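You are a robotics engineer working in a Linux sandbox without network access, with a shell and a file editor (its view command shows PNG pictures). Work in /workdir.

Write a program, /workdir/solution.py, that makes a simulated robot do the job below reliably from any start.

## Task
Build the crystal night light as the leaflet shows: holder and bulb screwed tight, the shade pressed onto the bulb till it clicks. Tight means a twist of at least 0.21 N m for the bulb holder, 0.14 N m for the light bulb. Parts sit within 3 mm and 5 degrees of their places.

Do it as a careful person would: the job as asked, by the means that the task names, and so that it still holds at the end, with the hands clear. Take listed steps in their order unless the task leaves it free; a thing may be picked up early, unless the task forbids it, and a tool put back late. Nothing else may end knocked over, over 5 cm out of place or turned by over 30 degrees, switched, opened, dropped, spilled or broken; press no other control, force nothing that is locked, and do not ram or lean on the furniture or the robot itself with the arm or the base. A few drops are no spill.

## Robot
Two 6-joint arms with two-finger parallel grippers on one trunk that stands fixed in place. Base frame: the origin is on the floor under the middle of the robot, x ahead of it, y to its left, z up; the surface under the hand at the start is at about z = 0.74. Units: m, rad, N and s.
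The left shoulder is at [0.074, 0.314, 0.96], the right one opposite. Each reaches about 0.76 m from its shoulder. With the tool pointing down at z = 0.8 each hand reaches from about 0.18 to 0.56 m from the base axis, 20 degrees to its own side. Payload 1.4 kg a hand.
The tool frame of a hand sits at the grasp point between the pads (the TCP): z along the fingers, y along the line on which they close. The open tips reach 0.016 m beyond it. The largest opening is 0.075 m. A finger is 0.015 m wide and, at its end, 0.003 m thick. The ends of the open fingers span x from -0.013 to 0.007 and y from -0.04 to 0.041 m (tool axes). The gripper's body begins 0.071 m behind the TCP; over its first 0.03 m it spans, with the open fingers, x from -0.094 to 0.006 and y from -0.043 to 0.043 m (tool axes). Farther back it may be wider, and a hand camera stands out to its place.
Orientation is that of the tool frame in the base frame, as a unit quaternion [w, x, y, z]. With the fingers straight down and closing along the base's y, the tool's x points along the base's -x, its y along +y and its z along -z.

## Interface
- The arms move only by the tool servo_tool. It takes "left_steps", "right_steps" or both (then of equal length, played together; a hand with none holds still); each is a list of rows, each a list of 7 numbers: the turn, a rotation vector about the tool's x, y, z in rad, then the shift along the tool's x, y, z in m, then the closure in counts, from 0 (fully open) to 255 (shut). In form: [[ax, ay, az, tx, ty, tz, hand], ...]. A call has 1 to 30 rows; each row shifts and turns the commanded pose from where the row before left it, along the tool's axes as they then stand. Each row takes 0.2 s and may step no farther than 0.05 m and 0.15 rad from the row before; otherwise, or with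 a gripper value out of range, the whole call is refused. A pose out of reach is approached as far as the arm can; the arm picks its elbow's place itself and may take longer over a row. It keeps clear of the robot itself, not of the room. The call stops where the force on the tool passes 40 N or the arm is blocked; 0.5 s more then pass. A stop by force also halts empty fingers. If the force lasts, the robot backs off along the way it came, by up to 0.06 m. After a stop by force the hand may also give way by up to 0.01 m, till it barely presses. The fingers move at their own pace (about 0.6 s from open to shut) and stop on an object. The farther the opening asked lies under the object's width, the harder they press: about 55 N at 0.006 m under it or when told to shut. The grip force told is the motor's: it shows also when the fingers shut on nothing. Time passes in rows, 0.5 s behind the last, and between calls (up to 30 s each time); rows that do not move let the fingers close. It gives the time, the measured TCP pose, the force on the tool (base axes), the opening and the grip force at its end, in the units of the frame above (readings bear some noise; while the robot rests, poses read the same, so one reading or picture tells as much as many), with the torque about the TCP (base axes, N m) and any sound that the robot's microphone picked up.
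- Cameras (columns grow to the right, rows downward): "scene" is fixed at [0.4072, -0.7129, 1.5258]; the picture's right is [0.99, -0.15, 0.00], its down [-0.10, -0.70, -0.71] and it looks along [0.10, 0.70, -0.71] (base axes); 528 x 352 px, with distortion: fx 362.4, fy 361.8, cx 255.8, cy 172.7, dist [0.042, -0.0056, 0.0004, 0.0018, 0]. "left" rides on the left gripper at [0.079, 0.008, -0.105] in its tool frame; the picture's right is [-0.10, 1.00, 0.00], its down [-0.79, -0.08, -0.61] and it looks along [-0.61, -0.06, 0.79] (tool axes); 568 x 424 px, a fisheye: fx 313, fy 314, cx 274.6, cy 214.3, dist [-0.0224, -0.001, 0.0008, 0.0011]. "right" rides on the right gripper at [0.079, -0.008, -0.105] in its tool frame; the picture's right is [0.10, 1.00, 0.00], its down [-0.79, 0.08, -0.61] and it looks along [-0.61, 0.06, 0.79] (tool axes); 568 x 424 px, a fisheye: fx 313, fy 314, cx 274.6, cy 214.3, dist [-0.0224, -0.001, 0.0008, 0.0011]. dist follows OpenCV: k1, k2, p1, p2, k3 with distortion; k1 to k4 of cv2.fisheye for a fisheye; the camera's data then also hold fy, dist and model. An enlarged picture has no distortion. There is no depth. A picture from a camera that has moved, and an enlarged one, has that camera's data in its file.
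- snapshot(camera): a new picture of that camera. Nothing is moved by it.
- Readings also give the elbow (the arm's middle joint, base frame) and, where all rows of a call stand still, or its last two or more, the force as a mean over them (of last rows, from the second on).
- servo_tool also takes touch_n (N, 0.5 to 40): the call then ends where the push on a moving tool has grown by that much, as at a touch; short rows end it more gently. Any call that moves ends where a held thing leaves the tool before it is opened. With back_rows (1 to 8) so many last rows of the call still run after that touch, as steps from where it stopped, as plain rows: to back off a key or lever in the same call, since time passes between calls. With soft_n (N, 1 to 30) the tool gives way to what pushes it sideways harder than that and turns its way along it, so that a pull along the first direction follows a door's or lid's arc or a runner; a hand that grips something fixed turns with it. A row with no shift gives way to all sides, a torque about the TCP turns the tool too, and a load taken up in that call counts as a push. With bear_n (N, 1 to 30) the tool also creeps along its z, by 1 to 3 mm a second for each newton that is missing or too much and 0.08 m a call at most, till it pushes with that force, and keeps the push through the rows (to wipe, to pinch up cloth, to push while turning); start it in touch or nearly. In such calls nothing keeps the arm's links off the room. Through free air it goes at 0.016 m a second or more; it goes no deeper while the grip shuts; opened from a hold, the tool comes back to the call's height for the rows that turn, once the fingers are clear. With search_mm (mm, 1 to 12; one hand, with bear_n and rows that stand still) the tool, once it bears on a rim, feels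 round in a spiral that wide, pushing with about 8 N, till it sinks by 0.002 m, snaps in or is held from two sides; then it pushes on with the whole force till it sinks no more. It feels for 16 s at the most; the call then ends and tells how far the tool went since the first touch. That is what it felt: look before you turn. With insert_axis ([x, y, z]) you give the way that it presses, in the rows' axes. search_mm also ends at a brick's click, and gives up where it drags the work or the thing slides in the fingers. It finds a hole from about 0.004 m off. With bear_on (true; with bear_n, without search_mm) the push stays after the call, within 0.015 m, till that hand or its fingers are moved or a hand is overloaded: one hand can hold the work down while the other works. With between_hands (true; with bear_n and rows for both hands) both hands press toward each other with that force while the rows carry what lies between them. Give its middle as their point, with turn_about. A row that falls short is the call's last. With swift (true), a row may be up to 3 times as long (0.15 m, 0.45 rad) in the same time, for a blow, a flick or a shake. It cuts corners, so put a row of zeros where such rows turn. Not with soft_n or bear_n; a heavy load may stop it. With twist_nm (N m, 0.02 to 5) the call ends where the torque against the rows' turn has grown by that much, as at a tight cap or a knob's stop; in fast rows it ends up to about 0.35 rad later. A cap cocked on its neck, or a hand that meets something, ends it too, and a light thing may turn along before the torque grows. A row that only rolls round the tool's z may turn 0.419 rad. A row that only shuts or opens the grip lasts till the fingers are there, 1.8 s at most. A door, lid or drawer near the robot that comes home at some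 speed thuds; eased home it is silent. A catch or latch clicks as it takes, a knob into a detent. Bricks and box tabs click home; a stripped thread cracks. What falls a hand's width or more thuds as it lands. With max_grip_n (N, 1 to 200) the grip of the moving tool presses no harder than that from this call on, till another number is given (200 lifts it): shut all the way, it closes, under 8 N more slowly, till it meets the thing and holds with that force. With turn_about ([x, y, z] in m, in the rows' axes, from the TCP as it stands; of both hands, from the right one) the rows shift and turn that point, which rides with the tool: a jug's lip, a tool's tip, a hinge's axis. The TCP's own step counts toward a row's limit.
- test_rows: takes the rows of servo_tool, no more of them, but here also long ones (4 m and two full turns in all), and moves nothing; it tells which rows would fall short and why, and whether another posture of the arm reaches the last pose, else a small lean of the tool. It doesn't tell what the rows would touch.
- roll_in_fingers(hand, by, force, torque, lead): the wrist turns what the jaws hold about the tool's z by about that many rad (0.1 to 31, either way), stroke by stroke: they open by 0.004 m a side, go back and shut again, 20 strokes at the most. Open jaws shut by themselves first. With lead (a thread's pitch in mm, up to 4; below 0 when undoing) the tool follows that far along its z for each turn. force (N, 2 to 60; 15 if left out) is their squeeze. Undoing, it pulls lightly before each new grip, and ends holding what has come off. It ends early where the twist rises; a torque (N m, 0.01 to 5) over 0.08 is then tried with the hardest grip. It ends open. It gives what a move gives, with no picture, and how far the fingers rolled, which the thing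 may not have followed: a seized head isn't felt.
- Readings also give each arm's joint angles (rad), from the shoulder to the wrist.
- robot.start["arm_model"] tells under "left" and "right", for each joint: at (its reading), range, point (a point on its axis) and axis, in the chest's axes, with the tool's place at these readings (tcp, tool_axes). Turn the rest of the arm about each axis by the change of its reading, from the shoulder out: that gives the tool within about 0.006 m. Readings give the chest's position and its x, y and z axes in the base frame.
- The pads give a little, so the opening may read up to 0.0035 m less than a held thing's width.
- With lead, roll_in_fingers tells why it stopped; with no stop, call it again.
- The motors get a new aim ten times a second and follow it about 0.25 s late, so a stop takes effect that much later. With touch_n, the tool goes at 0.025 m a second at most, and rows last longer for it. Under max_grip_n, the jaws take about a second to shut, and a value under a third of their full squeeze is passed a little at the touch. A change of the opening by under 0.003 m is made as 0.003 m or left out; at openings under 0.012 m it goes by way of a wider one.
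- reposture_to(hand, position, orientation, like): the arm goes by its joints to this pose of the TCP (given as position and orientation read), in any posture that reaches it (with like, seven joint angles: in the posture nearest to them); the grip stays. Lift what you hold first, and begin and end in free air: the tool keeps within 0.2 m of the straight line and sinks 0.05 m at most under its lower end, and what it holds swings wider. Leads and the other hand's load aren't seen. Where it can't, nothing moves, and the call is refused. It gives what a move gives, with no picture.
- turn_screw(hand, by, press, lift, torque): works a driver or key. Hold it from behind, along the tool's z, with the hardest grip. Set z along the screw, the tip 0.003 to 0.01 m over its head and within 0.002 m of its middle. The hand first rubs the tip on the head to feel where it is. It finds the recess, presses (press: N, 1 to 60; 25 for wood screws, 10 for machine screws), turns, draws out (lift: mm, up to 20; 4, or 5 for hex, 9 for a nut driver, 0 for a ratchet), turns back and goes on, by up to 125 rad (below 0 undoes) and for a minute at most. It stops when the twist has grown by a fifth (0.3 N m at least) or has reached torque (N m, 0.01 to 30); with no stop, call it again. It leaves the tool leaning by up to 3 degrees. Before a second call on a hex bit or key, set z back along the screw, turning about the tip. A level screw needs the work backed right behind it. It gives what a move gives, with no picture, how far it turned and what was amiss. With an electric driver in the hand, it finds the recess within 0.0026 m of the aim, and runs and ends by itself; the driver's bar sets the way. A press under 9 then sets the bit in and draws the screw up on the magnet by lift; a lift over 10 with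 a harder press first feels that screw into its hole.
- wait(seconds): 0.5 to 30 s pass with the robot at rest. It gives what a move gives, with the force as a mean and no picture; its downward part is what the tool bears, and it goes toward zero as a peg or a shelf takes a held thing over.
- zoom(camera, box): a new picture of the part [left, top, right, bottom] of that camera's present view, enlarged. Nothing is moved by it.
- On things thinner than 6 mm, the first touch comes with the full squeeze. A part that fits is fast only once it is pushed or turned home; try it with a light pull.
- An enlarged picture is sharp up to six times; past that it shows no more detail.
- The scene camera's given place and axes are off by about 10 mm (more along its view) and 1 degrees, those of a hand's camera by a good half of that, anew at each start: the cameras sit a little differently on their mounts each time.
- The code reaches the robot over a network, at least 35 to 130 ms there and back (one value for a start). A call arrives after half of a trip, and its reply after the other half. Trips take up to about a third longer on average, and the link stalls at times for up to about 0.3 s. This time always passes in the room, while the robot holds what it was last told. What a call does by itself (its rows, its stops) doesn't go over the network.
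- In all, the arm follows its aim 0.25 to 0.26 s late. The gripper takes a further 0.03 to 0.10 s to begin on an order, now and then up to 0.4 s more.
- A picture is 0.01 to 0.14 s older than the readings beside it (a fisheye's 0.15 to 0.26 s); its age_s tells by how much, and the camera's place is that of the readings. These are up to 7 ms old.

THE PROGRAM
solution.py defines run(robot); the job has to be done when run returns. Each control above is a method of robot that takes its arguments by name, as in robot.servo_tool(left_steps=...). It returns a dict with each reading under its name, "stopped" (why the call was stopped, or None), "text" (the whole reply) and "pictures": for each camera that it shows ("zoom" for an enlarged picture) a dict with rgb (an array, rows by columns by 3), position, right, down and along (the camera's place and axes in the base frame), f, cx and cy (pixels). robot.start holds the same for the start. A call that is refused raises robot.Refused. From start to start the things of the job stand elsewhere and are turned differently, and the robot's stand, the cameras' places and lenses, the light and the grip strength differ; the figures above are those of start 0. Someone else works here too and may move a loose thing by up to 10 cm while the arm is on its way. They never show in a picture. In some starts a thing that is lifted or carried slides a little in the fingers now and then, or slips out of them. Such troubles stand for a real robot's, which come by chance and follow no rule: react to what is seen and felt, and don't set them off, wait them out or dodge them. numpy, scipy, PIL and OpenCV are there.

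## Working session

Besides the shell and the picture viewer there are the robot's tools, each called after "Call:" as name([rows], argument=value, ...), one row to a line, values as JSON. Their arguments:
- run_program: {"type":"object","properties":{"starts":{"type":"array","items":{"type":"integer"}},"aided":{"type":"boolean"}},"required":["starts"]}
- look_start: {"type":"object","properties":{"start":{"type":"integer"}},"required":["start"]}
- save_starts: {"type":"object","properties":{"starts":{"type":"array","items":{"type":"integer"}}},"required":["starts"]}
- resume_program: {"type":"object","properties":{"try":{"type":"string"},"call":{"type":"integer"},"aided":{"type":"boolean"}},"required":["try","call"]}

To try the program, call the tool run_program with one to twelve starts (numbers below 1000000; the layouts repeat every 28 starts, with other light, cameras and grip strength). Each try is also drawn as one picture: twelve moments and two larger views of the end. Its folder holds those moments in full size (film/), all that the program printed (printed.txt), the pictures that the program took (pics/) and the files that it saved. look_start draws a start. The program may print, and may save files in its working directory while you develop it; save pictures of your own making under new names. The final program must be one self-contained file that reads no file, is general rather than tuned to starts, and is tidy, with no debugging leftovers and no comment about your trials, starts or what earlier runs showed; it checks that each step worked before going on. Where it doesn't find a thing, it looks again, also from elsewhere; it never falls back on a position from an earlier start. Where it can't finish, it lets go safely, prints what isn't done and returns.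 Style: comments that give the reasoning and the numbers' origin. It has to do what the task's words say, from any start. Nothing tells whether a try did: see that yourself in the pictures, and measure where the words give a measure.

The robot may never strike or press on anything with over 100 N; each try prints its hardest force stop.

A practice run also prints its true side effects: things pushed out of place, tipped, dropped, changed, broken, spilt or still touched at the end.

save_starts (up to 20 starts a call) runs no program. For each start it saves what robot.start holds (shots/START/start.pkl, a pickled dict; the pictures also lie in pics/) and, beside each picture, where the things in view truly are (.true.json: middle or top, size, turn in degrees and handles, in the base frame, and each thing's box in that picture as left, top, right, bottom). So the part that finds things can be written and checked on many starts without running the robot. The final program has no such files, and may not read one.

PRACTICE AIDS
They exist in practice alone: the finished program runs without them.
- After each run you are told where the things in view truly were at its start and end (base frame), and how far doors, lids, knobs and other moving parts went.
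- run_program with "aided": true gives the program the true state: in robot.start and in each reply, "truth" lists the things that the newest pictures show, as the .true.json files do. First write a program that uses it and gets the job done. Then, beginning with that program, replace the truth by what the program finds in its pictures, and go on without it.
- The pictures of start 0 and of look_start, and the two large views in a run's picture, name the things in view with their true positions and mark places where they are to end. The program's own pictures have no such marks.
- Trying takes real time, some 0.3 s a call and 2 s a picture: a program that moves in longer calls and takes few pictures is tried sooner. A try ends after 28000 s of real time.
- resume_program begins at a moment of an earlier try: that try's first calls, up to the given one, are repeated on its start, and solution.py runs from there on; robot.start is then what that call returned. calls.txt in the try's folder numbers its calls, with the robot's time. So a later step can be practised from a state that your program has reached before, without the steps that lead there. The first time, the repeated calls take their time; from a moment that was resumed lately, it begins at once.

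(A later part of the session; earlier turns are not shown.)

```bash
cd /workdir && cat src/d_kin.py src/e_room.py src/f_arm.py
```

```text
# ----------------------------------------------------------------------------------------------
# Kinematics.  The figures are the left arm's model from robot.start["arm_model"], turned back to
# zero readings; the right arm is its mirror image.
# ----------------------------------------------------------------------------------------------
JOINT_POINTS = np.array([[0.06, 0.3, 0.9191], [0.08, 0.3, 0.96], [0.08, 0.3, 1.224],
                         [0.02, 0.3, 1.469], [-0.0195, 0.3, 1.543], [0.02, 0.2648, 1.543]])
JOINT_AXES = np.array([[0, 0, -1.0], [0, 1, 0], [0, 1, 0], [0, 1, 0], [-1, 0, 0], [0, 1, 0]])
TCP_AT_ZERO = np.array([0.064, 0.1338, 1.543])
TOOL_AT_ZERO = np.array([[1.0, 0, 0], [0, 0, -1], [0, 1, 0]])
JOINT_LOW = np.array([-2.583, -1.536, 0.035, -1.536, 0.035, -2.059])
JOINT_HIGH = np.array([3.019, 2.059, 3.054, 1.536, 3.107, 2.059])
MIRROR = {"left": np.array([1.0, 1, 1]), "right": np.array([1.0, -1, 1])}
SKEW = np.array([np.cross(np.eye(3), a) for a in JOINT_AXES])


def forward(q, side):
    """TCP, tool axes and joint points for one set of joint angles or for many."""
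    q = np.asarray(q, float)
    rot = np.broadcast_to(np.eye(3), q.shape[:-1] + (3, 3))
    shift = np.zeros(q.shape[:-1] + (3,))
    points = []
    for i, (at, k) in enumerate(zip(JOINT_POINTS, SKEW)):
        points.append(rot @ at + shift)
        t = q[..., i, None, None]
        rot = rot @ (np.eye(3) + np.sin(t) * k + (1 - np.cos(t)) * (k @ k))
        shift = points[-1] - rot @ at
    m = MIRROR[side]
    return (rot @ TCP_AT_ZERO + shift) * m, rot @ TOOL_AT_ZERO * np.outer(m, m), np.stack(points, -2) * m


def inverse(p, rot, side):
    """Joint angles with the elbow up, for one pose or for many; NaN beyond the arm's length."""
    m = MIRROR[side]
    p, rot = np.asarray(p) * m, rot * np.outer(m, m)
    wrist = p - 0.044 * rot[..., 0] - 0.1662 * rot[..., 2] - [0.06, 0.3, 0.96]
    base = np.arctan2(wrist[..., 1], wrist[..., 0])
    c, s = np.cos(base)[..., None], np.sin(base)[..., None]
    out, side_way, up = c * rot[..., 0, :] + s * rot[..., 1, :], c * rot[..., 1, :] - s * rot[..., 0, :], rot[..., 2, :]
    bend = np.arctan2(out[..., 2], up[..., 2]) % (2 * np.pi)
    x = np.hypot(wrist[..., 0], wrist[..., 1]) - 0.074 * np.sin(bend) - 0.02
    z = wrist[..., 2] - 0.074 * np.cos(bend)
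    upper, fore = 0.264, np.hypot(0.06, 0.245)
    cos_elbow = (x * x + z * z - upper ** 2 - fore ** 2) / (2 * upper * fore)
    elbow = np.where(np.abs(cos_elbow) < 0.96, np.arccos(np.clip(cos_elbow, -1, 1)), np.nan)
    q2 = np.arctan2(x, z) - np.arctan2(fore * np.sin(elbow), upper + fore * cos_elbow)
    q3 = elbow + np.arctan2(0.06, 0.245)
    level = np.cos(bend)[..., None] * out - np.sin(bend)[..., None] * up
    return np.stack([-base, q2, q3, bend - q2 - q3, np.arccos(np.clip(-side_way[..., 2], -1, 1)),
                     np.arctan2(level[..., 1], level[..., 0])], -1)


def joint_room(q):
    """Distance to the nearest joint stop (rad); negative where a pose is out of reach."""
    return np.nan_to_num(np.minimum(q - JOINT_LOW, JOINT_HIGH - q).min(-1), nan=-1.0)


def attitude(yaw, lean):
    """Tool axes: the fingers lean from straight down toward the heading yaw, the camera under them."""
    return turn(UP * yaw) @ np.diag([-1.0, 1, -1]) @ turn([0, -lean, 0])


def friction_lag(q):
    """How far each joint trails its command (rad).  The lag grows with the weight on the joint."""
    tcp, rot, points = forward(q, "left")
    out = np.stack([np.cos(q[..., 0]), -np.sin(q[..., 0]), 0 * q[..., 0]], -1)
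    hand = tcp - rot @ [0.044, 0, 0.1]
    shoulder = np.abs(np.sum((0.5 * hand + 0.5 * points[..., 2, :] - points[..., 1, :]) * out, -1))
    wrist = np.abs(np.sum((hand - points[..., 3, :]) * out, -1))
    one = np.ones_like(wrist)
    return np.stack([0.008 * one, 0.005 + 0.06 * shoulder, 0.016 * one, 0.010 + 0.16 * wrist,
                     0.013 * one, 0.012 * one], -1)


# Measured with the hand's camera against small steps of each joint (rad): half the play between
# a reading and its link, and how far a joint that breaks loose may miss its aim.
PLAY = np.array([3.2, 1.2, 1.0, 1.2, 1.5, 1.0]) * 1e-3
JUMP = np.array([1.2, 3, 4, 4, 4, 2]) * 1e-3


# ----------------------------------------------------------------------------------------------
# Calibration.  The readings come from the motors, so each arm is modelled with an offset at each
# joint, a shift of its base and an error in its camera's mount (15 numbers).  They are fitted to
# everything the camera has seen: things that stand still, the table's level and the fingertips.
# ----------------------------------------------------------------------------------------------
class Mark:
    """Stands for a thing as long as it stays in one place, whose height is known within doubt (m)."""

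    def __init__(self, height, doubt):
        self.height, self.doubt = height, doubt


class Calibration:
    # Expected sizes of the errors, from the robot's description: 2 to 6 degrees and some
    # millimetres at the fingertips; 6 mm and 0.6 degrees at the camera.
    SPREAD = np.r_[np.array([1.0, 2, 2, 3.5, 3, 3]) * DEG, [0.008] * 3, [0.007] * 3, [0.7 * DEG] * 3]
    MIDDLE = np.array([0, 0.1, 1.9, 1.14, 1.57, 0])

    def __init__(self, side, mount_place, mount_axes):
        self.side, self.mount_place, self.mount_axes = side, mount_place, mount_axes
        self.set(np.zeros(15))
        self.sightings, self.plumbs, self.tips = [], [], []

    def set(self, x):
        self.x = x
        self.shift = x[6:9] + forward(self.MIDDLE, self.side)[0] - forward(self.MIDDLE + x[:6], self.side)[0]
        self.eye, self.axes = self.mount_place + x[9:12], turn(x[12:]) @ self.mount_axes

    def tool(self, q):
        p, rot, _ = forward(q + self.x[:6], self.side)
        return p + self.shift, rot

    def joints(self, p, rot):
        return inverse(p - self.shift, rot, self.side) - self.x[:6]

    def camera(self, q):
        p, rot = self.tool(q)
        return p + rot @ self.eye, rot @ self.axes

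    def readings(self, picture):
        """The joint readings behind a picture; its camera pose has more digits than they do."""
        rot = nearest_rotation(np.c_[picture["right"], picture["down"], picture["along"]]) @ self.mount_axes.T
        return inverse(picture["position"] - rot @ self.mount_place, rot, self.side)

    def note(self, view, fit, mark):
        """Files a sighting of a thing that stands at the same place as long as it has this mark."""
        spread = np.linalg.inv(fit.info + np.diag([0.02 ** -2] * 3 + [0.1 ** -2] * 3))[:3, :3]
        d = fit.centre - view.eye
        # The joints' play leaves about 0.6 mm; an edge may lie 0.8 px off, which tells on the distance.
        far = 0.005 + 0.8 / (fit.shape.radius * view.scale(fit.centre))
        spread = spread + 0.0006 ** 2 * np.eye(3) + far ** 2 * np.outer(d, d)
        root = np.linalg.cholesky(np.linalg.inv(view.axes.T @ spread @ view.axes)).T
        self.sightings.append((view.q, view.axes.T @ d, root, mark))
        if fit.shape is FOOT:
            # The foot stands plumb, which tells how the camera is tilted.
            spread = np.linalg.inv(fit.info + np.diag([0.02 ** -2] * 3 + [0.1 ** -2] * 3))[3:, 3:]
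            t = np.cross(np.eye(3), fit.axis) @ view.axes
            root = np.linalg.cholesky(np.linalg.inv(t.T @ spread @ t + 0.006 ** 2 * np.eye(3))).T
            self.plumbs.append((view.q, view.axes.T @ fit.axis, root))

    def solve(self):
        """Refits the model; gives the place of each mark."""
        def columns(rows, *shapes):
            return [np.array([row[i] for row in rows]).reshape(-1, *shape) for i, shape in enumerate(shapes)]

        marks = list(dict.fromkeys(row[3] for row in self.sightings))
        index = np.array([marks.index(row[3]) for row in self.sightings], int)
        height, doubt = columns([(m.height, m.doubt) for m in marks], (), ())
        q, seen, root = columns(self.sightings, (6,), (3,), (3, 3))
        plumb_q, plumb, plumb_root = columns(self.plumbs, (6,), (3,), (3, 3))
        tip, tip_ray = columns(self.tips, (3,), (3,))

        def misfit(x):
            self.set(x[:15])
            eye, axes = self.camera(q)
            places = x[15:].reshape(-1, 3)
            gap = np.einsum("nij,nj->ni", root, np.einsum("nji,nj->ni", axes, places[index] - eye) - seen)
            lean = np.einsum("nij,nj->ni", plumb_root, self.camera(plumb_q)[1][:, 2] - plumb)
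            fingers = (unit((tip - self.eye) @ self.axes) - tip_ray) / 0.002
            soft = np.r_[gap.ravel(), lean.ravel(), (places[:, 2] - height) / doubt]  # a misfit among these counts little
            return np.r_[soft / (1 + (soft / 2.5) ** 2) ** 0.25, fingers.ravel(), x[:15] / self.SPREAD]

        eye, axes = self.camera(q)
        guess = eye + np.einsum("nij,nj->ni", axes, seen)
        start = np.concatenate([self.x] + [np.median(guess[index == i], 0) for i in range(len(marks))])
        result = least_squares(misfit, start, x_scale=np.r_[self.SPREAD, [0.005] * 3 * len(marks)], max_nfev=40)
        self.set(result.x[:15])
        return dict(zip(marks, result.x[15:].reshape(-1, 3)))


# ----------------------------------------------------------------------------------------------
# The room: what stands where, and how near the hand comes to it
# ----------------------------------------------------------------------------------------------
TABLE = 0.74
BOARD = 0.008  # thickness of the two parts boards

# Each shape as rounded drums (radius, bottom, top, rounding; mm), for keeping clear of it.
SOLIDS = {
    COLLAR: [(17, -6, 6, 1)], LARGE_BALL: [(23, -23, 23, 23)], BEAD: [(12, -6, 6, 1)],
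    SMALL_BALL: [(18.5, -18.5, 18.5, 18.5)], DISH: [(34, -11, -5, 1), (11, -11, 11, 0)],
    SLEEVE: [(11, -19, 19, 0)], HOLDER: [(15, -19, 19, 0)], BULB: [(21, -7, 35, 21), (8, -35, 0, 2)],
    FOOT: [(52, 0, 18, 2), (25, 0, 27, 5), (5, 0, 196, 0)],
    SHADE: [(62, -47, -10, 0), (52, -10, 30, 0), (7.3, 0, 47, 1)],
}


class Thing:
    def __init__(self, shape, centre, axis):
        self.shape, self.centre, self.axis = shape, np.array(centre, float), np.array(axis, float)
        self.mark = None

    def distance(self, points):
        rel = points - self.centre
        z = rel @ self.axis
        r = np.sqrt(np.maximum(np.sum(rel * rel, -1) - z * z, 0))
        best = np.inf
        for radius, lo, hi, soft in np.array(SOLIDS[self.shape]) * 1e-3:
            a, b = r - radius + soft, np.abs(z - (lo + hi) / 2) - (hi - lo) / 2 + soft
            best = np.minimum(best, np.hypot(np.maximum(a, 0), np.maximum(b, 0)) + np.minimum(np.maximum(a, b), 0) - soft)
        return best


class Box:
    def __init__(self, centre, half, yaw=0.0):
        self.centre, self.half, self.axes = np.array(centre, float), np.array(half, float), turn(UP * yaw)

    def distance(self, points):
        d = np.abs((points - self.centre) @ self.axes) - self.half
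        return np.linalg.norm(np.maximum(d, 0), axis=-1) + np.minimum(d.max(-1), 0)

    def outside(self, points):
        """Distance from its outline, seen from above; negative over it."""
        d = (np.abs((points - self.centre) @ self.axes) - self.half)[..., :2]
        return np.linalg.norm(np.maximum(d, 0), axis=-1) + np.minimum(d.max(-1), 0)


class Room:
    def __init__(self):
        self.things, self.boards, self.studs, self.front = {}, [], [], 0.0
        # The robot's own beam, trunk and shoulders, as far out as test_rows keeps the hand from them.
        self.walls = [Box([0, 0, 0.822], [0.171, 0.435, 0.027]), Box([0, 0, 0.7], [0.045, 0.18, 0.37]),
                      Box([0.02, 0.3, 0.93], [0.085, 0.08, 0.045]), Box([0.02, -0.3, 0.93], [0.085, 0.08, 0.045])]

    def level(self, point):
        """Height of the surface under a point."""
        return TABLE + BOARD * any(b.outside(point) < 0 for b in self.boards)

    def rest_height(self, thing):
        """The height that a resting thing's middle must have, and how sure that is."""
        shape = thing.shape
        if shape is FOOT:
            return TABLE, 0.0005
        out = min([b.outside(thing.centre) for b in self.boards], default=1)
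        if shape.radius < abs(out) and out < 0.1:
            return self.level(thing.centre) + shape.depth(thing.axis) - 0.0005, 0.0012
        return TABLE + BOARD / 2 + shape.depth(thing.axis), 0.005

    def floor_distance(self, points):
        return np.min([points[..., 2] - TABLE] + [b.distance(points) for b in self.boards], 0)

    def distance(self, points, skip=()):
        """Distance to all that stands on the table and the boards."""
        others = [t for s, t in self.things.items() if s not in skip] + self.studs + self.walls
        return np.min([np.ones(points.shape[:-1])] + [t.distance(points) for t in others], 0)


# The hand as spheres (x, y, z, radius; mm, tool axes).  A finger's y counts from its pad.
FINGER = np.array([(4.5, 1.5, 14.5, 1.5), (-4.5, 1.5, 14.5, 1.5), (4.5, 2, 6, 2.5), (-11, 2, 6, 2.5), (4, 3, -5, 3.5),
                   (-8, 3, -5, 3.5), (-20, 3, -5, 3.5), (2, 5, -20, 6), (-15, 5, -20, 6), (-32, 5, -20, 6),
                   (0, 10, -38, 10), (-28, 10, -38, 10), (-55, 10, -38, 10), (-3, 11, -56, 13),
                   (-42, 11, -56, 13), (-78, 11, -58, 13)]) * 1e-3
BODY = np.array([(x, y, -81, 16) for x in (-79, -56, -33, -9) for y in (-30, -10, 10, 30)]
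                + [(-44, 0, -118, 40), (-44, 0, -160, 40), (20, 0, -118, 10), (45, 0, -118, 10),
                   (68, 0, -115, 12), (84, 0, -111, 19)]) * 1e-3
TIPS = np.tile(np.arange(len(FINGER)) < 7, 2)  # the spheres that come near the surface in a grasp


def hand_spheres(opening):
    fingers = np.r_[FINGER, FINGER]
    fingers[:, 1] = (fingers[:, 1] + opening / 2) * np.repeat([1, -1], len(FINGER))
    return np.r_[fingers, BODY]


# ----------------------------------------------------------------------------------------------
# An arm with its gripper and camera
# ----------------------------------------------------------------------------------------------
class Trouble(Exception):
    """A step did not work; the caller may try again another way."""


class Lost(Trouble):
    """A thing is not where it was believed to be."""

    def __init__(self, shape):
        super().__init__("the %s is not where it was" % shape.name)
        self.shape = shape


class Hold:
    """A thing in the fingers, with its centre and axis in tool axes."""

    def __init__(self, thing, centre, axis):
        self.thing, self.centre, self.axis = thing, centre, axis


WIDEST = 0.075


def closure_for(opening):
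    return int(np.clip(round(255 * (1 - opening / WIDEST)), 0, 255))


class Arm:
    def __init__(self, robot, side, room):
        self.robot, self.side, self.room = robot, side, room
        self.q = np.delete(robot.start[side + "_joint angles"], 2)
        self.read(robot.start)
        self.command = self.q.copy()
        self.closure, self.held, self.other = 0, None, None
        self.nudges = 0
        picture = robot.start["pictures"][side]
        p, rot, _ = forward(self.q, side)
        axes = nearest_rotation(np.c_[picture["right"], picture["down"], picture["along"]])
        self.cal = Calibration(side, rot.T @ (picture["position"] - p), rot.T @ axes)
        self.lens = View(picture)

    def read(self, reply):
        self.reply = reply
        reading = np.delete(reply[self.side + "_joint angles"], 2)  # the third reading is a dummy
        self.slack = np.clip(reading - self.q, -PLAY, PLAY)
        self.q = reading - self.slack
        self.opening = reply[self.side + "_gripper_width"]

    def pose(self):
        return self.cal.tool(self.q)

    def heading(self, point):
        """The direction from the arm's first joint to a point."""
        return float(np.arctan2(point[1] - 0.3 * MIRROR[self.side][1], point[0] - 0.06))

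    def reach(self, p, rot, room=0.04):
        q = self.cal.joints(p, rot)
        if np.any(joint_room(q) < room):
            raise Trouble("out of reach")
        return q

    # ---- moving ----
    def send(self, commands, rest=1, pause=0, **options):
        """Plays joint commands as servo rows, with still rows before and after; tells whether all ran."""
        commands = [self.command] * (1 + pause) + list(commands)
        commands += commands[-1:] * rest
        p, rot, _ = forward(commands, self.side)
        rows = [[*map(float, rotvec(rot[i].T @ rot[i + 1])), *map(float, rot[i].T @ (p[i + 1] - p[i])), self.closure]
                for i in range(len(p) - 1)]
        for i in range(0, len(rows), 30):
            self.read(self.robot.servo_tool(**{self.side + "_steps": rows[i:i + 30]}, **options))
            if self.reply["stopped"] or any("out of reach" in key for key in self.reply):
                # A stop sets the commands of both arms to where they stand.
                self.other.read(self.reply)
                self.command, self.other.command = self.q.copy(), self.other.q.copy()
                return False
            self.command = commands[min(i + 30, len(rows))]
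        return True

    def follow(self, path, step=0.04, swing_step=0.14, rest=1, **options):
        """Takes the joints along a path.  Each command leads its joint by the friction's lag."""
        at, lead, commands = self.q, self.command - self.q, [self.command]
        for q in path:
            move, lag = q - at, friction_lag(q)
            way = np.sign(move)
            sliding = (lead * way > 0.6 * lag) & (lead * way < 1.6 * lag + 0.004) & (np.abs(move) < 0.03)
            moves = np.abs(move) > 0.0015
            lead = np.where(moves & ~sliding, way * lag, lead)
            at = np.where(moves, q, at)
            commands.append(at + lead)
        fine = np.concatenate([np.linspace(a, b, 41)[1:] for a, b in zip(commands, commands[1:])])
        fine = np.r_[[self.command], fine]
        p, rot, _ = forward(fine, self.side)
        turned = np.linalg.norm(np.diff(rot, axis=0), axis=(1, 2)) / np.sqrt(2)
        rows = np.r_[0, np.cumsum(np.maximum(np.linalg.norm(np.diff(p, axis=0), axis=1) / step, turned / swing_step) + 1e-9)]
        marks = np.linspace(0, rows[-1], int(np.ceil(rows[-1])) + 1)[1:]
        return self.send(list(np.array([np.interp(marks, rows, j) for j in fine.T]).T), rest, **options)

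    def straight(self, p, rot, pivot=np.zeros(3)):
        """Joint path on which the point pivot (tool axes) goes straight to its place at that pose."""
        p0, rot0 = self.pose()
        a, b, spin = p0 + rot0 @ pivot, p + rot @ pivot, rotvec(rot @ rot0.T)
        share = np.linspace(0, 1, 2 + int(max(norm(b - a) / 0.012, norm(spin) / 0.08)))[1:]
        rots = np.array([turn(s * spin) @ rot0 for s in share])
        return self.reach(a + share[:, None] * (b - a) - rots @ pivot, rots, 0.0)

    def line(self, p, rot=None, step=0.025, pivot=np.zeros(3), **options):
        return self.follow(self.straight(p, self.pose()[1] if rot is None else rot, pivot), step, **options)

    def settle(self, p, rot, point=np.zeros(3), level=0.0008, height=0.0012, tilt=0.025, tries=8):
        """Nudges the hand till its point (tool axes) is that near its place at the pose.

        A joint that moves at all moves by jumps, so each nudge uses the joints that do least harm.
        """
        def miss(q):
            now, axes = self.cal.tool(q)
            return np.r_[(p + rot @ point - now - axes @ point) / [level, level, height], rotvec(rot @ axes.T) / tilt]

        def worst(e):
            return max(norm(e[:2]), abs(e[2]), norm(e[3:]))

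        for _ in range(tries):
            e = miss(self.q)
            if worst(e) < 1:
                break
            jac = np.array([e - miss(self.q + 1e-3 * d) for d in np.eye(6)]).T / 1e-3
            lead, lag = self.command - self.q, friction_lag(self.q)
            options = []
            for bits in range(1, 64):
                used = (bits >> np.arange(6)) % 2
                move = np.linalg.lstsq(jac * used, e, rcond=1e-6)[0] * used
                rest = e - jac @ move
                doubt = jac * used * JUMP * np.where(move * lead > 0, 1, 1.4)
                options.append((worst(rest) > 0.6, rest @ rest + np.sum(doubt ** 2), bits, move))
            move = min(options)[3]
            way = np.sign(move)
            goal = np.where(way, self.q + move + way * np.maximum(lead * way + 0.0005, 0.8 * lag), self.command)
            if not self.send(list(np.linspace(self.command, goal, 3 + int(np.abs(move).max() / 0.03))[1:])):
                break
            self.nudges += 1
        return worst(miss(self.q))

    def grip(self, opening, force=None):
        """Opens to that width or, given a force (N), shuts on what lies between the fingers."""
        self.closure = 255 if force else closure_for(opening)
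        self.send([], rest=1, **({"max_grip_n": force} if force else {}))

    # ---- keeping clear ----
    def spheres(self, q, opening=None, load=True):
        """Centres and radii of the spheres that cover the hand, its load, wrist and forearm."""
        p, rot, joints = forward(q + self.cal.x[:6], self.side)
        hand = hand_spheres(self.opening if opening is None else opening)
        if self.held and load:
            hold, shape = self.held, self.held.thing.shape
            e = np.array(across(hold.axis))
            for radius, lo, hi, soft in np.array(SOLIDS[shape]) * 1e-3:
                size = min(radius, (hi - lo) / 2)
                ring = np.r_[e, -e, (e + e[::-1] * [[1], [-1]]) * 0.707, -(e + e[::-1] * [[1], [-1]]) * 0.707]
                for z in (lo + size, hi - size):
                    hand = np.r_[hand, np.c_[hold.centre + z * hold.axis + ring * (radius - size), [size] * 8]]
        centres = p[..., None, :] + np.einsum("...ij,nj->...ni", rot, hand[:, :3])
        share = np.array([0, 0.25, 0.5, 0.75])[:, None]
        links = np.concatenate([joints[..., 4:5, :], joints[..., 3:4, :] * (1 - share) + joints[..., 2:3, :] * share], -2)
        return np.concatenate([centres, links], -2) + self.cal.shift, np.r_[hand[:, 3], [0.04] * 5]

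    def clearance(self, q, opening=None, skip=(), load=True):
        centres, radii = self.spheres(q, opening, load)
        skip = list(skip) + ([self.held.thing.shape] if self.held else [])
        d = np.minimum(self.room.floor_distance(centres), self.room.distance(centres, skip))
        theirs, sizes = self.other.spheres(self.other.q)
        big = sizes > 0.012
        d = np.minimum(d, (np.linalg.norm(centres[..., None, :] - theirs[big], axis=-1) - sizes[big] - 0.015).min(-1))
        return (d - radii).min(-1)

    def route(self, goal, margin=0.03):
        """Joint waypoints to the goal that keep the margin, but for a cone round each end."""
        ends = np.array([self.q, goal])
        spare, (places, rots) = self.clearance(ends), self.cal.tool(ends)

        def shortfall(stops):
            q = np.concatenate([np.linspace(a, b, 3 + int(np.abs(b - a).max() / 0.06)) for a, b in zip(stops, stops[1:])])
            away = np.linalg.norm(self.cal.tool(q)[0][:, None] - places, axis=2)
            return float(np.max(np.minimum(margin, (spare - 0.004 + 0.15 * away).min(1)) - self.clearance(q)))

        def raised(k):
            """The end itself, and poses over it that are in reach, leaning more where they must."""
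            found = [[]]
            for height in (places[k][2] + 0.05, 0.9, 1.0, 1.08):
                for tip in (0.0, 0.3, 0.6):
                    q = self.cal.joints(np.r_[places[k][:2], height], rots[k] @ turn([0, -tip, 0]))
                    if height > places[k][2] + 0.02 and joint_room(q) > 0.05:
                        found.append([q])
                        break
            return found

        between = [[]] + [[self.cal.joints(np.array([0.06, 0.3 * MIRROR[self.side][1], z]) + 0.33 * leaning(np.pi / 2, -b), attitude(-b, 0.7))]
                          for z in (1.02, 1.12) for b in (ends[:, 0].mean() * MIRROR[self.side][1],)]
        ways = [[self.q] + a + m + b + [goal] for a in raised(0) for b in raised(1) for m in between]
        ways.sort(key=lambda w: np.abs(np.diff(w, axis=0) * [2, 2, 2, 1, 1, 0.5]).max(1).sum() + 0.1 * len(w))
        best, least = None, np.inf
        for way in ways:
            short = shortfall(way)
            if short < least:
                best, least = way, short
            if least <= 0:
                break
        if least > 0.6 * margin:
            raise Trouble("no clear way")
        return best[1:]

    def travel(self, goal, step=0.04, rest=1):
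        stops = self.route(goal)
        for q in stops:
            if not self.follow([q], step, rest=rest if q is stops[-1] else 0):
                raise Trouble("the arm was stopped on its way")
        # The command can't be read back.  A miss that friction doesn't explain means it is elsewhere.
        miss, lag = self.q - goal, friction_lag(goal)
        self.command = self.command + miss - np.clip(miss, -lag, lag)

    # ---- seeing ----
    def view(self, picture):
        q = self.cal.readings(picture) - self.slack
        view = View(picture, *self.cal.camera(q))
        view.q, view.opening = q, self.opening
        view.tool = self.cal.tool(q)
        return view

    def snapshot(self):
        return self.view(self.robot.snapshot(camera=self.side)["pictures"][self.side])

    def aim(self, points):
        """Where points lie in the camera's whole picture as the arm now stands."""
        self.lens.eye, self.lens.axes = self.cal.camera(self.q)
        return self.lens.project(points)

    def zoom(self, centre, radius):
        """An enlarged picture of the ball of that radius round the centre."""
        u = self.aim(centre)
        half = np.clip(radius * self.lens.scale(centre), 48, 200)  # 48 px is six times enlarged
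        if np.any(np.abs(u - self.lens.size / 2) > self.lens.size / 2 + half / 2):
            raise Trouble("out of the camera's view")
        u = np.clip(u, half, self.lens.size - half)
        box = [int(x) for x in np.r_[np.round(u) - int(half), np.round(u) + int(half)]]
        return self.view(self.robot.zoom(camera=self.side, box=box)["pictures"]["zoom"])
```

```bash
cd /workdir && cat src/g_eyes.py src/ga_map.py t28.py t24.py dev.py
```

```text
# ----------------------------------------------------------------------------------------------
# Close looks: at the fingertips, at a thing whose place is about known, at what the hand holds
# ----------------------------------------------------------------------------------------------
class Eyes:
    def __init__(self, robot):
        self.robot, self.room = robot, Room()
        self.left, self.right = Arm(robot, "left", self.room), Arm(robot, "right", self.room)
        self.left.other, self.right.other = self.right, self.left

    def say(self, *words):
        pass

    def show(self, view, fits, *words, quiet=False):
        pass

    def new_mark(self, thing):
        """Makes a thing a landmark for the calibration, as long as it stays where it is."""
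        thing.mark = Mark(*self.room.rest_height(thing))

    def find_fingertips(self, arm):
        """Tells the calibration in which directions the camera sees the ends of its own fingers."""
        found = []
        for sign in (-1, 1):
            corner = Fingertip.CORNER + [0, sign * arm.opening / 2, 0]
            p, rot = arm.pose()
            view = arm.zoom(p + rot @ (corner - [0.005, 0, 0.008]), 0.032)
            (p, rot), view.tool = view.tool, None
            fit = self.match(view, Fingertip(rot, sign), p + rot @ corner, [UP], 0.022, 1e-4)
            self.show(view, [fit], "tip", rot.T @ (fit.centre - p - rot @ corner) * 1000)
            if fit.score < 0.8:
                return
            found.append((corner, unit(fit.centre - view.eye) @ view.axes))
        arm.cal.tips += found

    def screen(self, arm, view, point, size, skip):
        """Notes in the view which things may hide some of the ball of that size round the point."""
        things = dict(self.room.things)
        if arm.held:
            p, rot = view.tool
            things[arm.held.thing.shape] = Thing(arm.held.thing.shape, p + rot @ arm.held.centre, rot @ arm.held.axis)
        sight = np.linspace(view.eye, point, 30)
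        view.screens = [t for s, t in things.items() if s is not skip and t.distance(sight).min() < size]

    def match(self, view, shape, centre, axes, doubt, lean=0.15):
        """The best fit of a part that lies within doubt (m) of centre with one of those axes."""
        d = centre - view.eye
        steps = int(doubt / norm(d) / 0.05 + 0.5)
        poses = [(centre + d * 0.05 * k, a) for k in sorted(range(-steps, steps + 1), key=abs) for a in axes]
        fits = [refine(view, f, max(doubt / 2, 0.002), lean) for f in search(view, shape, poses, doubt)]
        return max(fits, key=lambda f: f.score * min(1, f.shown / 0.6), default=Fit(shape, centre, axes[0]))

    def measure(self, arm, thing, doubt=0.008, least=0.5, upright=False):
        """Looks closely at a thing that stands about where it is believed to, and takes the new pose."""
        shape = thing.shape
        size = shape.radius if shape is FOOT else shape.reach
        view = arm.zoom(thing.centre, 1.1 * size + doubt)
        self.screen(arm, view, thing.centre, size, shape)
        upright |= shape is FOOT
        fit = self.match(view, shape, thing.centre, [thing.axis], doubt, 0.03 if upright else 0.15)
        self.show(view, [fit], "measure", (fit.centre - thing.centre) * 1000, angle(fit.axis, thing.axis) / DEG)
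        if fit.score < least or fit.shown < 0.35:
            raise Lost(shape)
        if thing.mark:
            arm.cal.note(view, fit, thing.mark)
        thing.centre = fit.centre
        if not upright:
            thing.axis = fit.axis
        return fit

    def find_rod(self, arm, tip, doubt):
        """The place of the rod's tip."""
        view = arm.zoom(tip - 0.014 * UP, 0.022 + doubt)
        self.screen(arm, view, tip, 0.04, FOOT)
        fit = self.match(view, ROD, tip, [UP], doubt, 0.02)
        # The long shaft fits at any height, so try several for the tip.
        starts = [Fit(ROD, np.r_[fit.centre[:2], tip[2] + dz], UP) for dz in (-0.003, -0.0015, 0, 0.0015, 0.003)]
        fit = max([fit] + [refine(view, f, 0.003, 0.02) for f in starts], key=lambda f: f.score)
        self.show(view, [fit], "rod", (fit.centre - tip) * 1000, fit.axis)
        if fit.score < 0.65:
            raise Lost(FOOT)
        return fit.centre

    def check_hold(self, arm, doubt=0.005):
        """Measures how the part sits in the fingers; gives how far it has shifted there."""
        hold, (p, rot) = arm.held, arm.pose()
        shape = hold.thing.shape
        if abs(arm.opening - GRIPS[shape].width + 0.001) > 0.0035:
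            raise Lost(shape)
        view = arm.zoom(p + rot @ hold.centre, 1.1 * shape.reach + doubt)
        p, rot = view.tool
        axes = [rot @ turn([0, a, 0]) @ hold.axis for a in (0, -0.15, 0.15)]
        fit = self.match(view, shape, p + rot @ hold.centre, axes, doubt)
        centre, axis = rot.T @ (fit.centre - p), rot.T @ fit.axis
        self.show(view, [fit], "hold", (centre - hold.centre) * 1000, angle(axis, hold.axis) / DEG, centre * 1000, lean_of(axis) / DEG, axis[1] / DEG)
        if fit.score < 0.4:
            raise Trouble("the %s is not seen in the fingers" % shape.name)
        shift, hold.centre, hold.axis = norm(centre - hold.centre), centre, axis
        return shift


# ----------------------------------------------------------------------------------------------
# The table seen from above: where each part may be, the boards and the table's edge
# ----------------------------------------------------------------------------------------------
CELL = 0.002
GRID = np.stack(np.meshgrid(np.arange(0.15, 0.8, CELL), np.arange(-0.68, 0.68, CELL), [0.0], indexing="ij"), -1)[:, :, 0]


class Looks:
    """How a part shows from above: its radius there (m); its colour against the table's, as the
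    logarithms of brightness, red over blue and excess of green; how far each of these may be off
    (twice what different light makes of them); the mix of them in which it stands out, and by how
    much at least; and the tilts (degrees) at which it can rest, on the level or over a board's edge."""

    def __init__(self, size, colour, bounds, mix, contrast, tilts):
        self.size, self.colour, self.bounds = size, np.array(colour), np.array(bounds)
        self.mix, self.contrast, self.tilts = np.array(mix, np.float32), contrast, tilts


WARM, DARK, BRIGHT = (0, 1, 3), (-1, 0, 0), (1, 1, 0)
LOOKS = {  # large things first, since a small one's likeness can be found in them
    SHADE: Looks(0.062, (-1.0, 0.41, 0.08), (0.7, 0.25, 0.07), WARM, 0.2, (0,)),
    FOOT: Looks(0.052, (-1.0, 0.54, 0.04), (0.6, 0.25, 0.04), WARM, 0.25, (0,)),
    DISH: Looks(0.034, (-1.0, 1.05, 0.26), (0.9, 0.7, 0.18), WARM, 0.5, (0, 18, 150)),
    BULB: Looks(0.022, (0.15, 0.05, -0.01), (0.3, 0.17, 0.03), BRIGHT, 0.08, (70,)),
    HOLDER: Looks(0.02, (-1.55, 0.03, 0.0), (0.7, 0.28, 0.035), DARK, 0.35, (0, 90, 180)),
    COLLAR: Looks(0.017, (-1.1, 0.56, 0.04), (0.7, 0.22, 0.04), WARM, 0.3, (0, 22, 90, 180)),
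    SLEEVE: Looks(0.017, (-0.8, 0.46, -0.02), (0.8, 0.24, 0.03), WARM, 0.15, (0, 90)),
    BEAD: Looks(0.012, (-0.9, 0.85, 0.22), (0.8, 0.45, 0.12), WARM, 0.5, (0, 40, 90)),
    LARGE_BALL: Looks(0.023, (-0.45, 0.11, 0.045), (0.6, 0.22, 0.03), WARM, 0.07, (0,)),
    SMALL_BALL: Looks(0.019, (-0.45, 0.11, 0.045), (0.6, 0.22, 0.03), WARM, 0.07, (0,)),
}
# The boards' pegs and socket block, which hold nothing: (ahead, left, width, height) from the middle, mm.
STUDS = {"left": [(-75, 70, 9, 10), (-75, -70, 9, 10), (-51, 0, 9, 10), (54, 70, 9, 10), (54, -70, 9, 10), (69, 0, 9, 10)],
         "right": [(-75, 61, 31, 14), (-75, -51, 9, 10)]}
BOARD_HALF = (0.13, 0.12, BOARD / 2)


def tilted(tilts, step):
    """Axes at those tilts (degrees) in all directions, about step degrees apart."""
    return [leaning(t * DEG, a) for t in tilts
            for a in np.linspace(0, 2 * np.pi, max(1, int(360 * np.sin(t * DEG) / step)), endpoint=False)]


def top_view(view, height):
    """The picture's colours laid on the level plane at that height; NaN where it isn't seen."""
    points = GRID + height * UP
    u = view.project(points)
    seen = view.usable(u) & ~view.covered(points) & (unit(view.eye - points)[..., 2] > 0.42)
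    seen = cv2.erode(seen.astype(np.uint8), np.ones((7, 7))) > 0
    r, g, b = cv2.split(np.log(cv2.remap(cv2.GaussianBlur(view.rgb, (0, 0), 0.8), u.astype(np.float32), None, cv2.INTER_LINEAR) + 4))
    colours = np.dstack([(r + g + b) / 3, r - b, g - (r + b) / 2])
    # The bare table is the brightest wide surface.
    middle = colours[seen & (np.abs(GRID[..., 0] - 0.42) < 0.2) & (np.abs(GRID[..., 1]) < 0.55)]
    colours -= np.median(middle[middle[:, 0] > np.quantile(middle[:, 0], 0.7)], 0)
    return np.where(seen[..., None], colours, np.nan)


def smoothed(image, width):
    """Local mean that leaves out NaN; NaN where too little is known."""
    known = np.isfinite(image).astype(np.float32)
    weight = cv2.GaussianBlur(known, (0, 0), width / CELL)
    return np.where(weight > 0.7, cv2.GaussianBlur(np.nan_to_num(image), (0, 0), width / CELL) / (weight + 1e-6), np.nan)


def blobs(shape, top):
    """Places where something of a part's size and colour stands out from all round it, best first."""
    looks = LOOKS[shape]
    signal = top @ looks.mix
    inside, width = np.nan_to_num(smoothed(signal, 0.5 * looks.size), nan=-9), int(looks.size / CELL) * 2 + 1
    found = []
    for i, k in np.argwhere((inside == cv2.dilate(inside, np.ones((width, width)))) & (inside > -9)):
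        near = np.s_[max(i - width, 0):i + width, max(k - width, 0):k + width]
        out = np.linalg.norm(GRID[near] - GRID[i, k], axis=2) / looks.size + 0 * signal[near]
        disc, ring = out < 0.9, (out > 1.3) & (out < 1.7)
        if ring.sum() > 20:
            # The part may fill only half the disc, and a neighbour a quarter of the ring.
            colour = np.median(top[near][disc & (signal[near] >= np.median(signal[near][disc]))], 0)
            off = np.abs(colour - looks.colour) / looks.bounds
            if off.max() < 1 and colour @ looks.mix - np.quantile(signal[near][ring], 0.75) > looks.contrast:
                found.append((norm(off), GRID[i, k] + (TABLE + 0.02) * UP))
    return [place for _, place in sorted(found, key=lambda f: f[0])]


def merged(tops):
    """The median of several top views."""
    count = np.isfinite(tops).sum(0, keepdims=True)
    return np.take_along_axis(np.sort(tops, 0), count // 2 * (count > 1), 0)[0]


def find_board(top, side):
    """The board on that side: the rectangle that is most clearly darker and bluer just inside its rim."""
    blue = np.nan_to_num(np.clip(-top[..., 1] - 0.4 * top[..., 0], 0.08, 0.26) - 0.17)
    mine = (np.abs(GRID[..., 1] * MIRROR[side][1] - 0.28) < 0.2) & (np.abs(GRID[..., 0] - 0.44) < 0.18)
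    patch = np.stack(np.meshgrid(*[np.arange(-100, 101) * CELL] * 2, [0.0], indexing="ij"), -1)[:, :, 0]

    def best(yaw):
        out = Box([0, 0, 0], BOARD_HALF, yaw).outside(patch)
        stamp = (np.clip(-out / CELL, -1, 1) * np.exp(-(out / 0.02) ** 2)).astype(np.float32)
        score = cv2.filter2D(blue, -1, stamp, borderType=cv2.BORDER_CONSTANT) * mine
        return score.max(), score.argmax(), yaw

    rough = max(best(yaw) for yaw in np.arange(-44, 45, 4) * DEG)[2]
    _, cell, yaw = max(best(rough + more) for more in np.arange(-3, 3.1, 0.5) * DEG)
    return Box(GRID.reshape(-1, 3)[cell] + (TABLE + BOARD / 2) * UP, BOARD_HALF, yaw)


def front_edge(top):
    """How far ahead the table begins; before it lies the floor, which is dark and brown."""
    light = (top[..., 0] - top[..., 1])[:, np.abs(GRID[0, :, 1]) < 0.5]
    floor = (light < -0.75).sum(1) >= (light > -0.75).sum(1)
    return GRID[np.argmin(floor), 0, 0]


# ----------------------------------------------------------------------------------------------
# Finding things
# ----------------------------------------------------------------------------------------------
# Places to look from, for the left hand: x, y, z of the TCP, heading and lean (degrees).  They are
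# over the rod's tip, cover the table's half, and turn each joint both ways for the calibration.
LOOKOUTS = [(0.26, 0.3, 0.99, 0, 0), (0.42, 0.3, 0.98, 0, 5), (0.38, 0.25, 0.98, 70, 0), (0.36, 0.38, 0.98, -80, 0),
            (0.32, 0.15, 1.0, -45, 12), (0.3, 0.42, 0.98, 25, 5), (0.46, 0.2, 0.99, -10, 20)]


class Finder(Eyes):
    def identify(self, view, shape, centre, doubt, step):
        """The best fit of a part near that place, whichever way it rests."""
        return self.match(view, shape, centre, tilted(LOOKS[shape].tilts, step), doubt, 0.05 if shape is FOOT else 0.2)

    def scan(self, arm, doubt):
        """Takes a picture, shows the calibration the known things in it and looks for the others."""
        view, things = arm.snapshot(), self.room.things
        top, taken = top_view(view, TABLE + 0.02), []
        for shape in LOOKS:
            known = things.get(shape)
            if known and not known.mark:
                continue
            fits = []
            for place in blobs(shape, top):
                place[2] = TABLE if shape is FOOT else TABLE + BOARD / 2 + shape.radius * (0.75 if shape.radius > 0.02 and shape is not DISH else 0.5)
                sight = np.linspace(place + 0.015 * UP, view.eye, 80)
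                if any(t.distance(sight).min() < 0 for t in taken) or known and norm(flat(known.centre - place)) > doubt + shape.radius / 2:
                    continue
                wide = 0.008 + 0.45 * shape.reach if shape is not FOOT else 0.035
                fit = self.match(view, shape, place, [known.axis], wide) if known else self.identify(view, shape, place, wide, 30)
                if fit.score > 0.5 and fit.shown > 0.7:
                    fits.append(fit)
            for fit in sorted(fits, key=lambda f: -f.score)[:2]:
                seen = view
                if not known:
                    seen = arm.zoom(fit.centre, 1.3 * (shape.radius if shape is FOOT else shape.reach) + 0.006)
                    fit = self.identify(seen, shape, fit.centre, 0.006, 15)
                    self.show(seen, [fit], "new", fit.centre * 1000, angle(fit.axis, UP) / DEG, (fit.centre[2] - shape.depth(fit.axis) * (shape is not FOOT) - TABLE) * 1000)
                    low = fit.centre[2] - (0 if shape is FOOT else shape.depth(fit.axis))
                    if fit.score < 0.55 or abs(low - TABLE - BOARD / 2) > doubt:
                        continue
                    things[shape] = Thing(shape, fit.centre, UP if shape is FOOT else fit.axis)
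                    self.new_mark(things[shape])
                arm.cal.note(seen, fit, things[shape].mark)
                taken.append(Thing(shape, fit.centre, fit.axis))
                break
        self.show(view, [Fit(t.shape, t.centre, t.axis) for t in taken], "scan", quiet=True)
        return view

    def go_to_lookout(self, arm, x, y, z, yaw, lean):
        """Tells whether the hand could go there."""
        mirror = MIRROR[arm.side]
        q = arm.cal.joints(np.array([x, y, z]) * mirror, attitude(yaw * DEG * mirror[1], lean * DEG))
        if joint_room(q) < 0.02 or arm.clearance(q) < 0.03:
            return False
        arm.travel(q, rest=2)
        return True

    def calibrate(self, arm):
        places = arm.cal.solve()
        for thing in self.room.things.values():
            thing.centre = places.get(thing.mark, thing.centre)

    def survey(self, arm):
        """Calibrates the arm and maps its half of the table."""
        views = []
        for lookout in LOOKOUTS:
            if self.go_to_lookout(arm, *lookout):
                if not arm.cal.tips:
                    arm.grip(WIDEST)
                    self.find_fingertips(arm)
                    arm.grip(0)  # shut fingers hide less
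                    self.calibrate(arm)
                # Errors of 6 degrees misplace a thing by 5 cm at first.
                views.append(self.scan(arm, 0.05 if len(views) < 3 else 0.025))
                self.calibrate(arm)
        for view in views:
            (view.eye, view.axes), view.tool = arm.cal.camera(view.q), arm.cal.tool(view.q)
        top = merged([top_view(view, TABLE + BOARD / 2) for view in views])
        board = find_board(top, arm.side)
        self.room.boards.append(board)
        for x, y, width, height in np.array(STUDS[arm.side]) * 1e-3:
            self.room.studs.append(Box(board.centre + board.axes @ [x, y, (BOARD + height) / 2],
                                       [width / 2, width / 2, height / 2], np.arctan2(*board.axes[1::-1, 0])))
        self.room.front = max(self.room.front, front_edge(top))
        for thing in self.room.things.values():
            if thing.mark and board.outside(thing.centre) < 0.1:
                thing.mark.height, thing.mark.doubt = self.room.rest_height(thing)
        self.calibrate(arm)
        return top


from t24 import *
# offline survey on recorded snapshots; zoom emulated by resampling
class J(Finder):
    def show(s,v,fits,*w,quiet=False):
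        if w[0]=='new':
            t=np.array(s.T.get(fits[0].shape.name,{'centre':[0,0,0]})['centre']);e=norm(flat(t-fits[0].centre))
            if e>.05: print('   cand',fits[0].shape.name,'%.2f'%fits[0].score,*w[1:],'err',round(e*1000))
    def go_to_lookout(s,arm,*a):
        if not arm.V: return False
        arm.cur=arm.V.pop(0);return True
    def find_fingertips(s,arm): arm.cal.tips=arm.T
def fake(arm):
    def snap(): repose(arm.cal,arm.cur);return arm.cur
    arm.snapshot=snap;arm.zoom=lambda c,r:arm.cur;arm.grip=lambda *a:None
ims=[]
for run in sorted(os.path.basename(d) for d in glob.glob('runs/036*'))[int(sys.argv[1])::2]:
    T,A=dataset(run);j=J(FakeRobot());j.T=T;t0=time.time()
    for arm in (j.left,j.right):
        cal,arm.V=A[arm.side];arm.T=cal.tips;cal.tips=[];arm.cal=cal;fake(arm);top=j.survey(arm)
    out=[]
    for s in LOOKS:
        t=j.room.things.get(s)
        out.append(s.name[-6:]+(' MISSING' if not t else ' %.0f/%.0f'%(norm(flat(t.centre-T[s.name]['centre']))*1000,(t.centre[2]-T[s.name]['centre'][2]+.098*(s is FOOT))*1000)))
    for b,n in zip(j.room.boards,('crystal ball board','lampshade board')):
        if n in T: out.append('B %.0f %.1f'%(norm(flat(b.centre-T[n]['centre']))*1000,np.arctan2(b.axes[1,0],b.axes[0,0])/DEG-T[n]['yaw']-90))
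    print(run[-2:],*out,'front %.3f'%j.room.front,'%.0fs'%(time.time()-t0),flush=True)
from dev import *
def dataset(run):
    T={t['name']:t for t in pickle.load(open(f'runs/{run}/truth.pkl','rb'))}
    C=pickle.load(open(f'runs/{run}/cal.pkl','rb'));D=load(run);out={}
    for side,c in zip(('left','right'),C):
        cal=Calibration(side,c[0],c[1]);cal.tips=c[2]
        out[side]=(cal,[mkview(e) for e in D if e[1].startswith(side)])
    return T,out
def repose(cal,v): v.eye,v.axes=cal.camera(v.q);v.tool=cal.tool(v.q)
if __name__=='__main__':
  E=Eyes.__new__(Eyes);res={}
  for run in sorted(os.path.basename(d) for d in glob.glob('runs/036*')):
    T,A=dataset(run);res[run]={}
    print(run,[(T[n]['size'][:2]) for n in T if 'board' in n],[t['centre'][0] for n,t in T.items() if 'shirt' in n])
    for side,(cal,V) in A.items():
        for it in range(2):
          cal.sightings=[];cal.plumbs=[]
          for i,v in enumerate(V):
            repose(cal,v)
            for k,(n,t) in enumerate(T.items()):
                if n not in SH or t['tilt']>4 and 'ball' not in n and n not in(HOLDER.name,BULB.name):continue
                s=SH[n];c=np.array(t['centre']);c[2]=TABLE if s is FOOT else c[2]
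                if not v.usable(v.project(c)) or v.covered(c) or norm(c-v.eye)>.55:continue
                f=E.match(v,s,c,axes_all([t['tilt']],20) if s in(HOLDER,BULB) else [UP],.035 if it==0 and i<2 else .012)
                if f.score>.55 and f.shown>.7: cal.note(v,f,(k,c[2],.001))
            if cal.sightings: P=cal.solve();
        names=list(T);d=np.array([P[m]-T[names[m[0]]]['centre'] for m in P])[:,:2]
        print(side,len(cal.sightings),d.mean(0)*1000,d.std(0)*1000);res[run][side]=(cal.x,d.mean(0))
  pickle.dump(res,open('v/cal036.pkl','wb'))
import pickle,glob,os,time,sys
for f in sorted(glob.glob('/workdir/src/[a-w]*_*.py')): exec(open(f).read())
np.set_printoptions(precision=2,suppress=True,linewidth=170)
def draw(v,fits,text='',size=None,crop=None):
    im=np.clip(v.rgb,0,255).astype(np.uint8).copy()
    for f,col in zip(fits,[(255,0,0),(0,255,0),(0,255,255),(255,0,255)]*9):
        _,_,w,u,n=v.lines(f.shape,f.centre,f.axis,5/v.scale(f.centre))
        for p in u:
            if np.abs(p).max()<5000: cv2.circle(im,tuple(int(x) for x in np.round(p*16)),8,col,-1,cv2.LINE_AA,4)
    if crop:
        f=fits[0];c=v.project(f.centre);r=f.shape.reach*v.scale(f.centre)*crop
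        k=(size or 400)/2/r;im=cv2.warpAffine(im,np.float32([[k,0,k*(r-c[0])],[0,k,k*(r-c[1])]]),(size or 400,)*2,flags=cv2.INTER_CUBIC)
    elif size: im=cv2.resize(im,(size,int(size*im.shape[0]/im.shape[1])),interpolation=cv2.INTER_AREA)
    for i,t in enumerate(text.split('\n')): cv2.putText(im,t,(3,12+13*i),0,.42,(255,255,0),1,cv2.LINE_AA)
    return im
def sheet(ims,out,cols):
    h=max(i.shape[0] for i in ims);w=max(i.shape[1] for i in ims);M=np.zeros((h*((len(ims)+cols-1)//cols),w*cols,3),np.uint8)
    for k,i in enumerate(ims): M[k//cols*h:k//cols*h+i.shape[0],k%cols*w:k%cols*w+i.shape[1]]=i
    cv2.imwrite('/workdir/v/'+out,M[...,::-1])
SH={s.name:s for s in [COLLAR,LARGE_BALL,BEAD,SMALL_BALL,DISH,SLEEVE,HOLDER,BULB,FOOT,SHADE]}
def axes_all(tilts,step=20):
    return [leaning(t*DEG,a) for t in tilts for a in np.arange(0,2*np.pi,2*np.pi/max(1,int(360*np.sin(t*DEG)/step)))]
def load(run):
    out=[]
    for n,tag,png,d,fits in pickle.load(open(f'/workdir/runs/{run}/data.pkl','rb')):
        out.append((n,tag,png,d,fits))
    return out
def mkview(e):
    n,tag,png,d,fits=e
    pic=dict(rgb=cv2.imdecode(png,1),f=d['f'][0],fy=d['f'][1],cx=d['c'][0],cy=d['c'][1])
    if d['k'] is not None: pic.update(model='fisheye',dist=d['k'])
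    v=View(pic,d['eye'],d['axes']);v.q,v.tool,v.opening=d['q'],d['tool'],d['opening'];return v
SH['rod']=ROD
class FakeRobot:
    def __init__(s,n=19): s.start=pickle.load(open(f'/workdir/shots/{n}/start.pkl','rb'))
def offline(path,cls=None,n=19):
    j=(cls or Fitter)(FakeRobot(n))
    T,B,A,j.marks=pickle.load(open('/workdir/runs/'+path+'.pkl','rb'))
    for n,c,a,m in T: j.room.things[SH[n]]=Thing(SH[n],c,a);j.room.things[SH[n]].mark=m
    for c,h,a in B: j.room.boards.append(Box(c,h));j.room.boards[-1].axes=a
    for a,(cal,c,cl,q,h) in zip((j.left,j.right),A):
        a.cal.__dict__=cal;a.command,a.closure,a.q=c,cl,q;a.held=h and Hold(j.room.things[SH[h[0]]],h[1],h[2])
    return j
```

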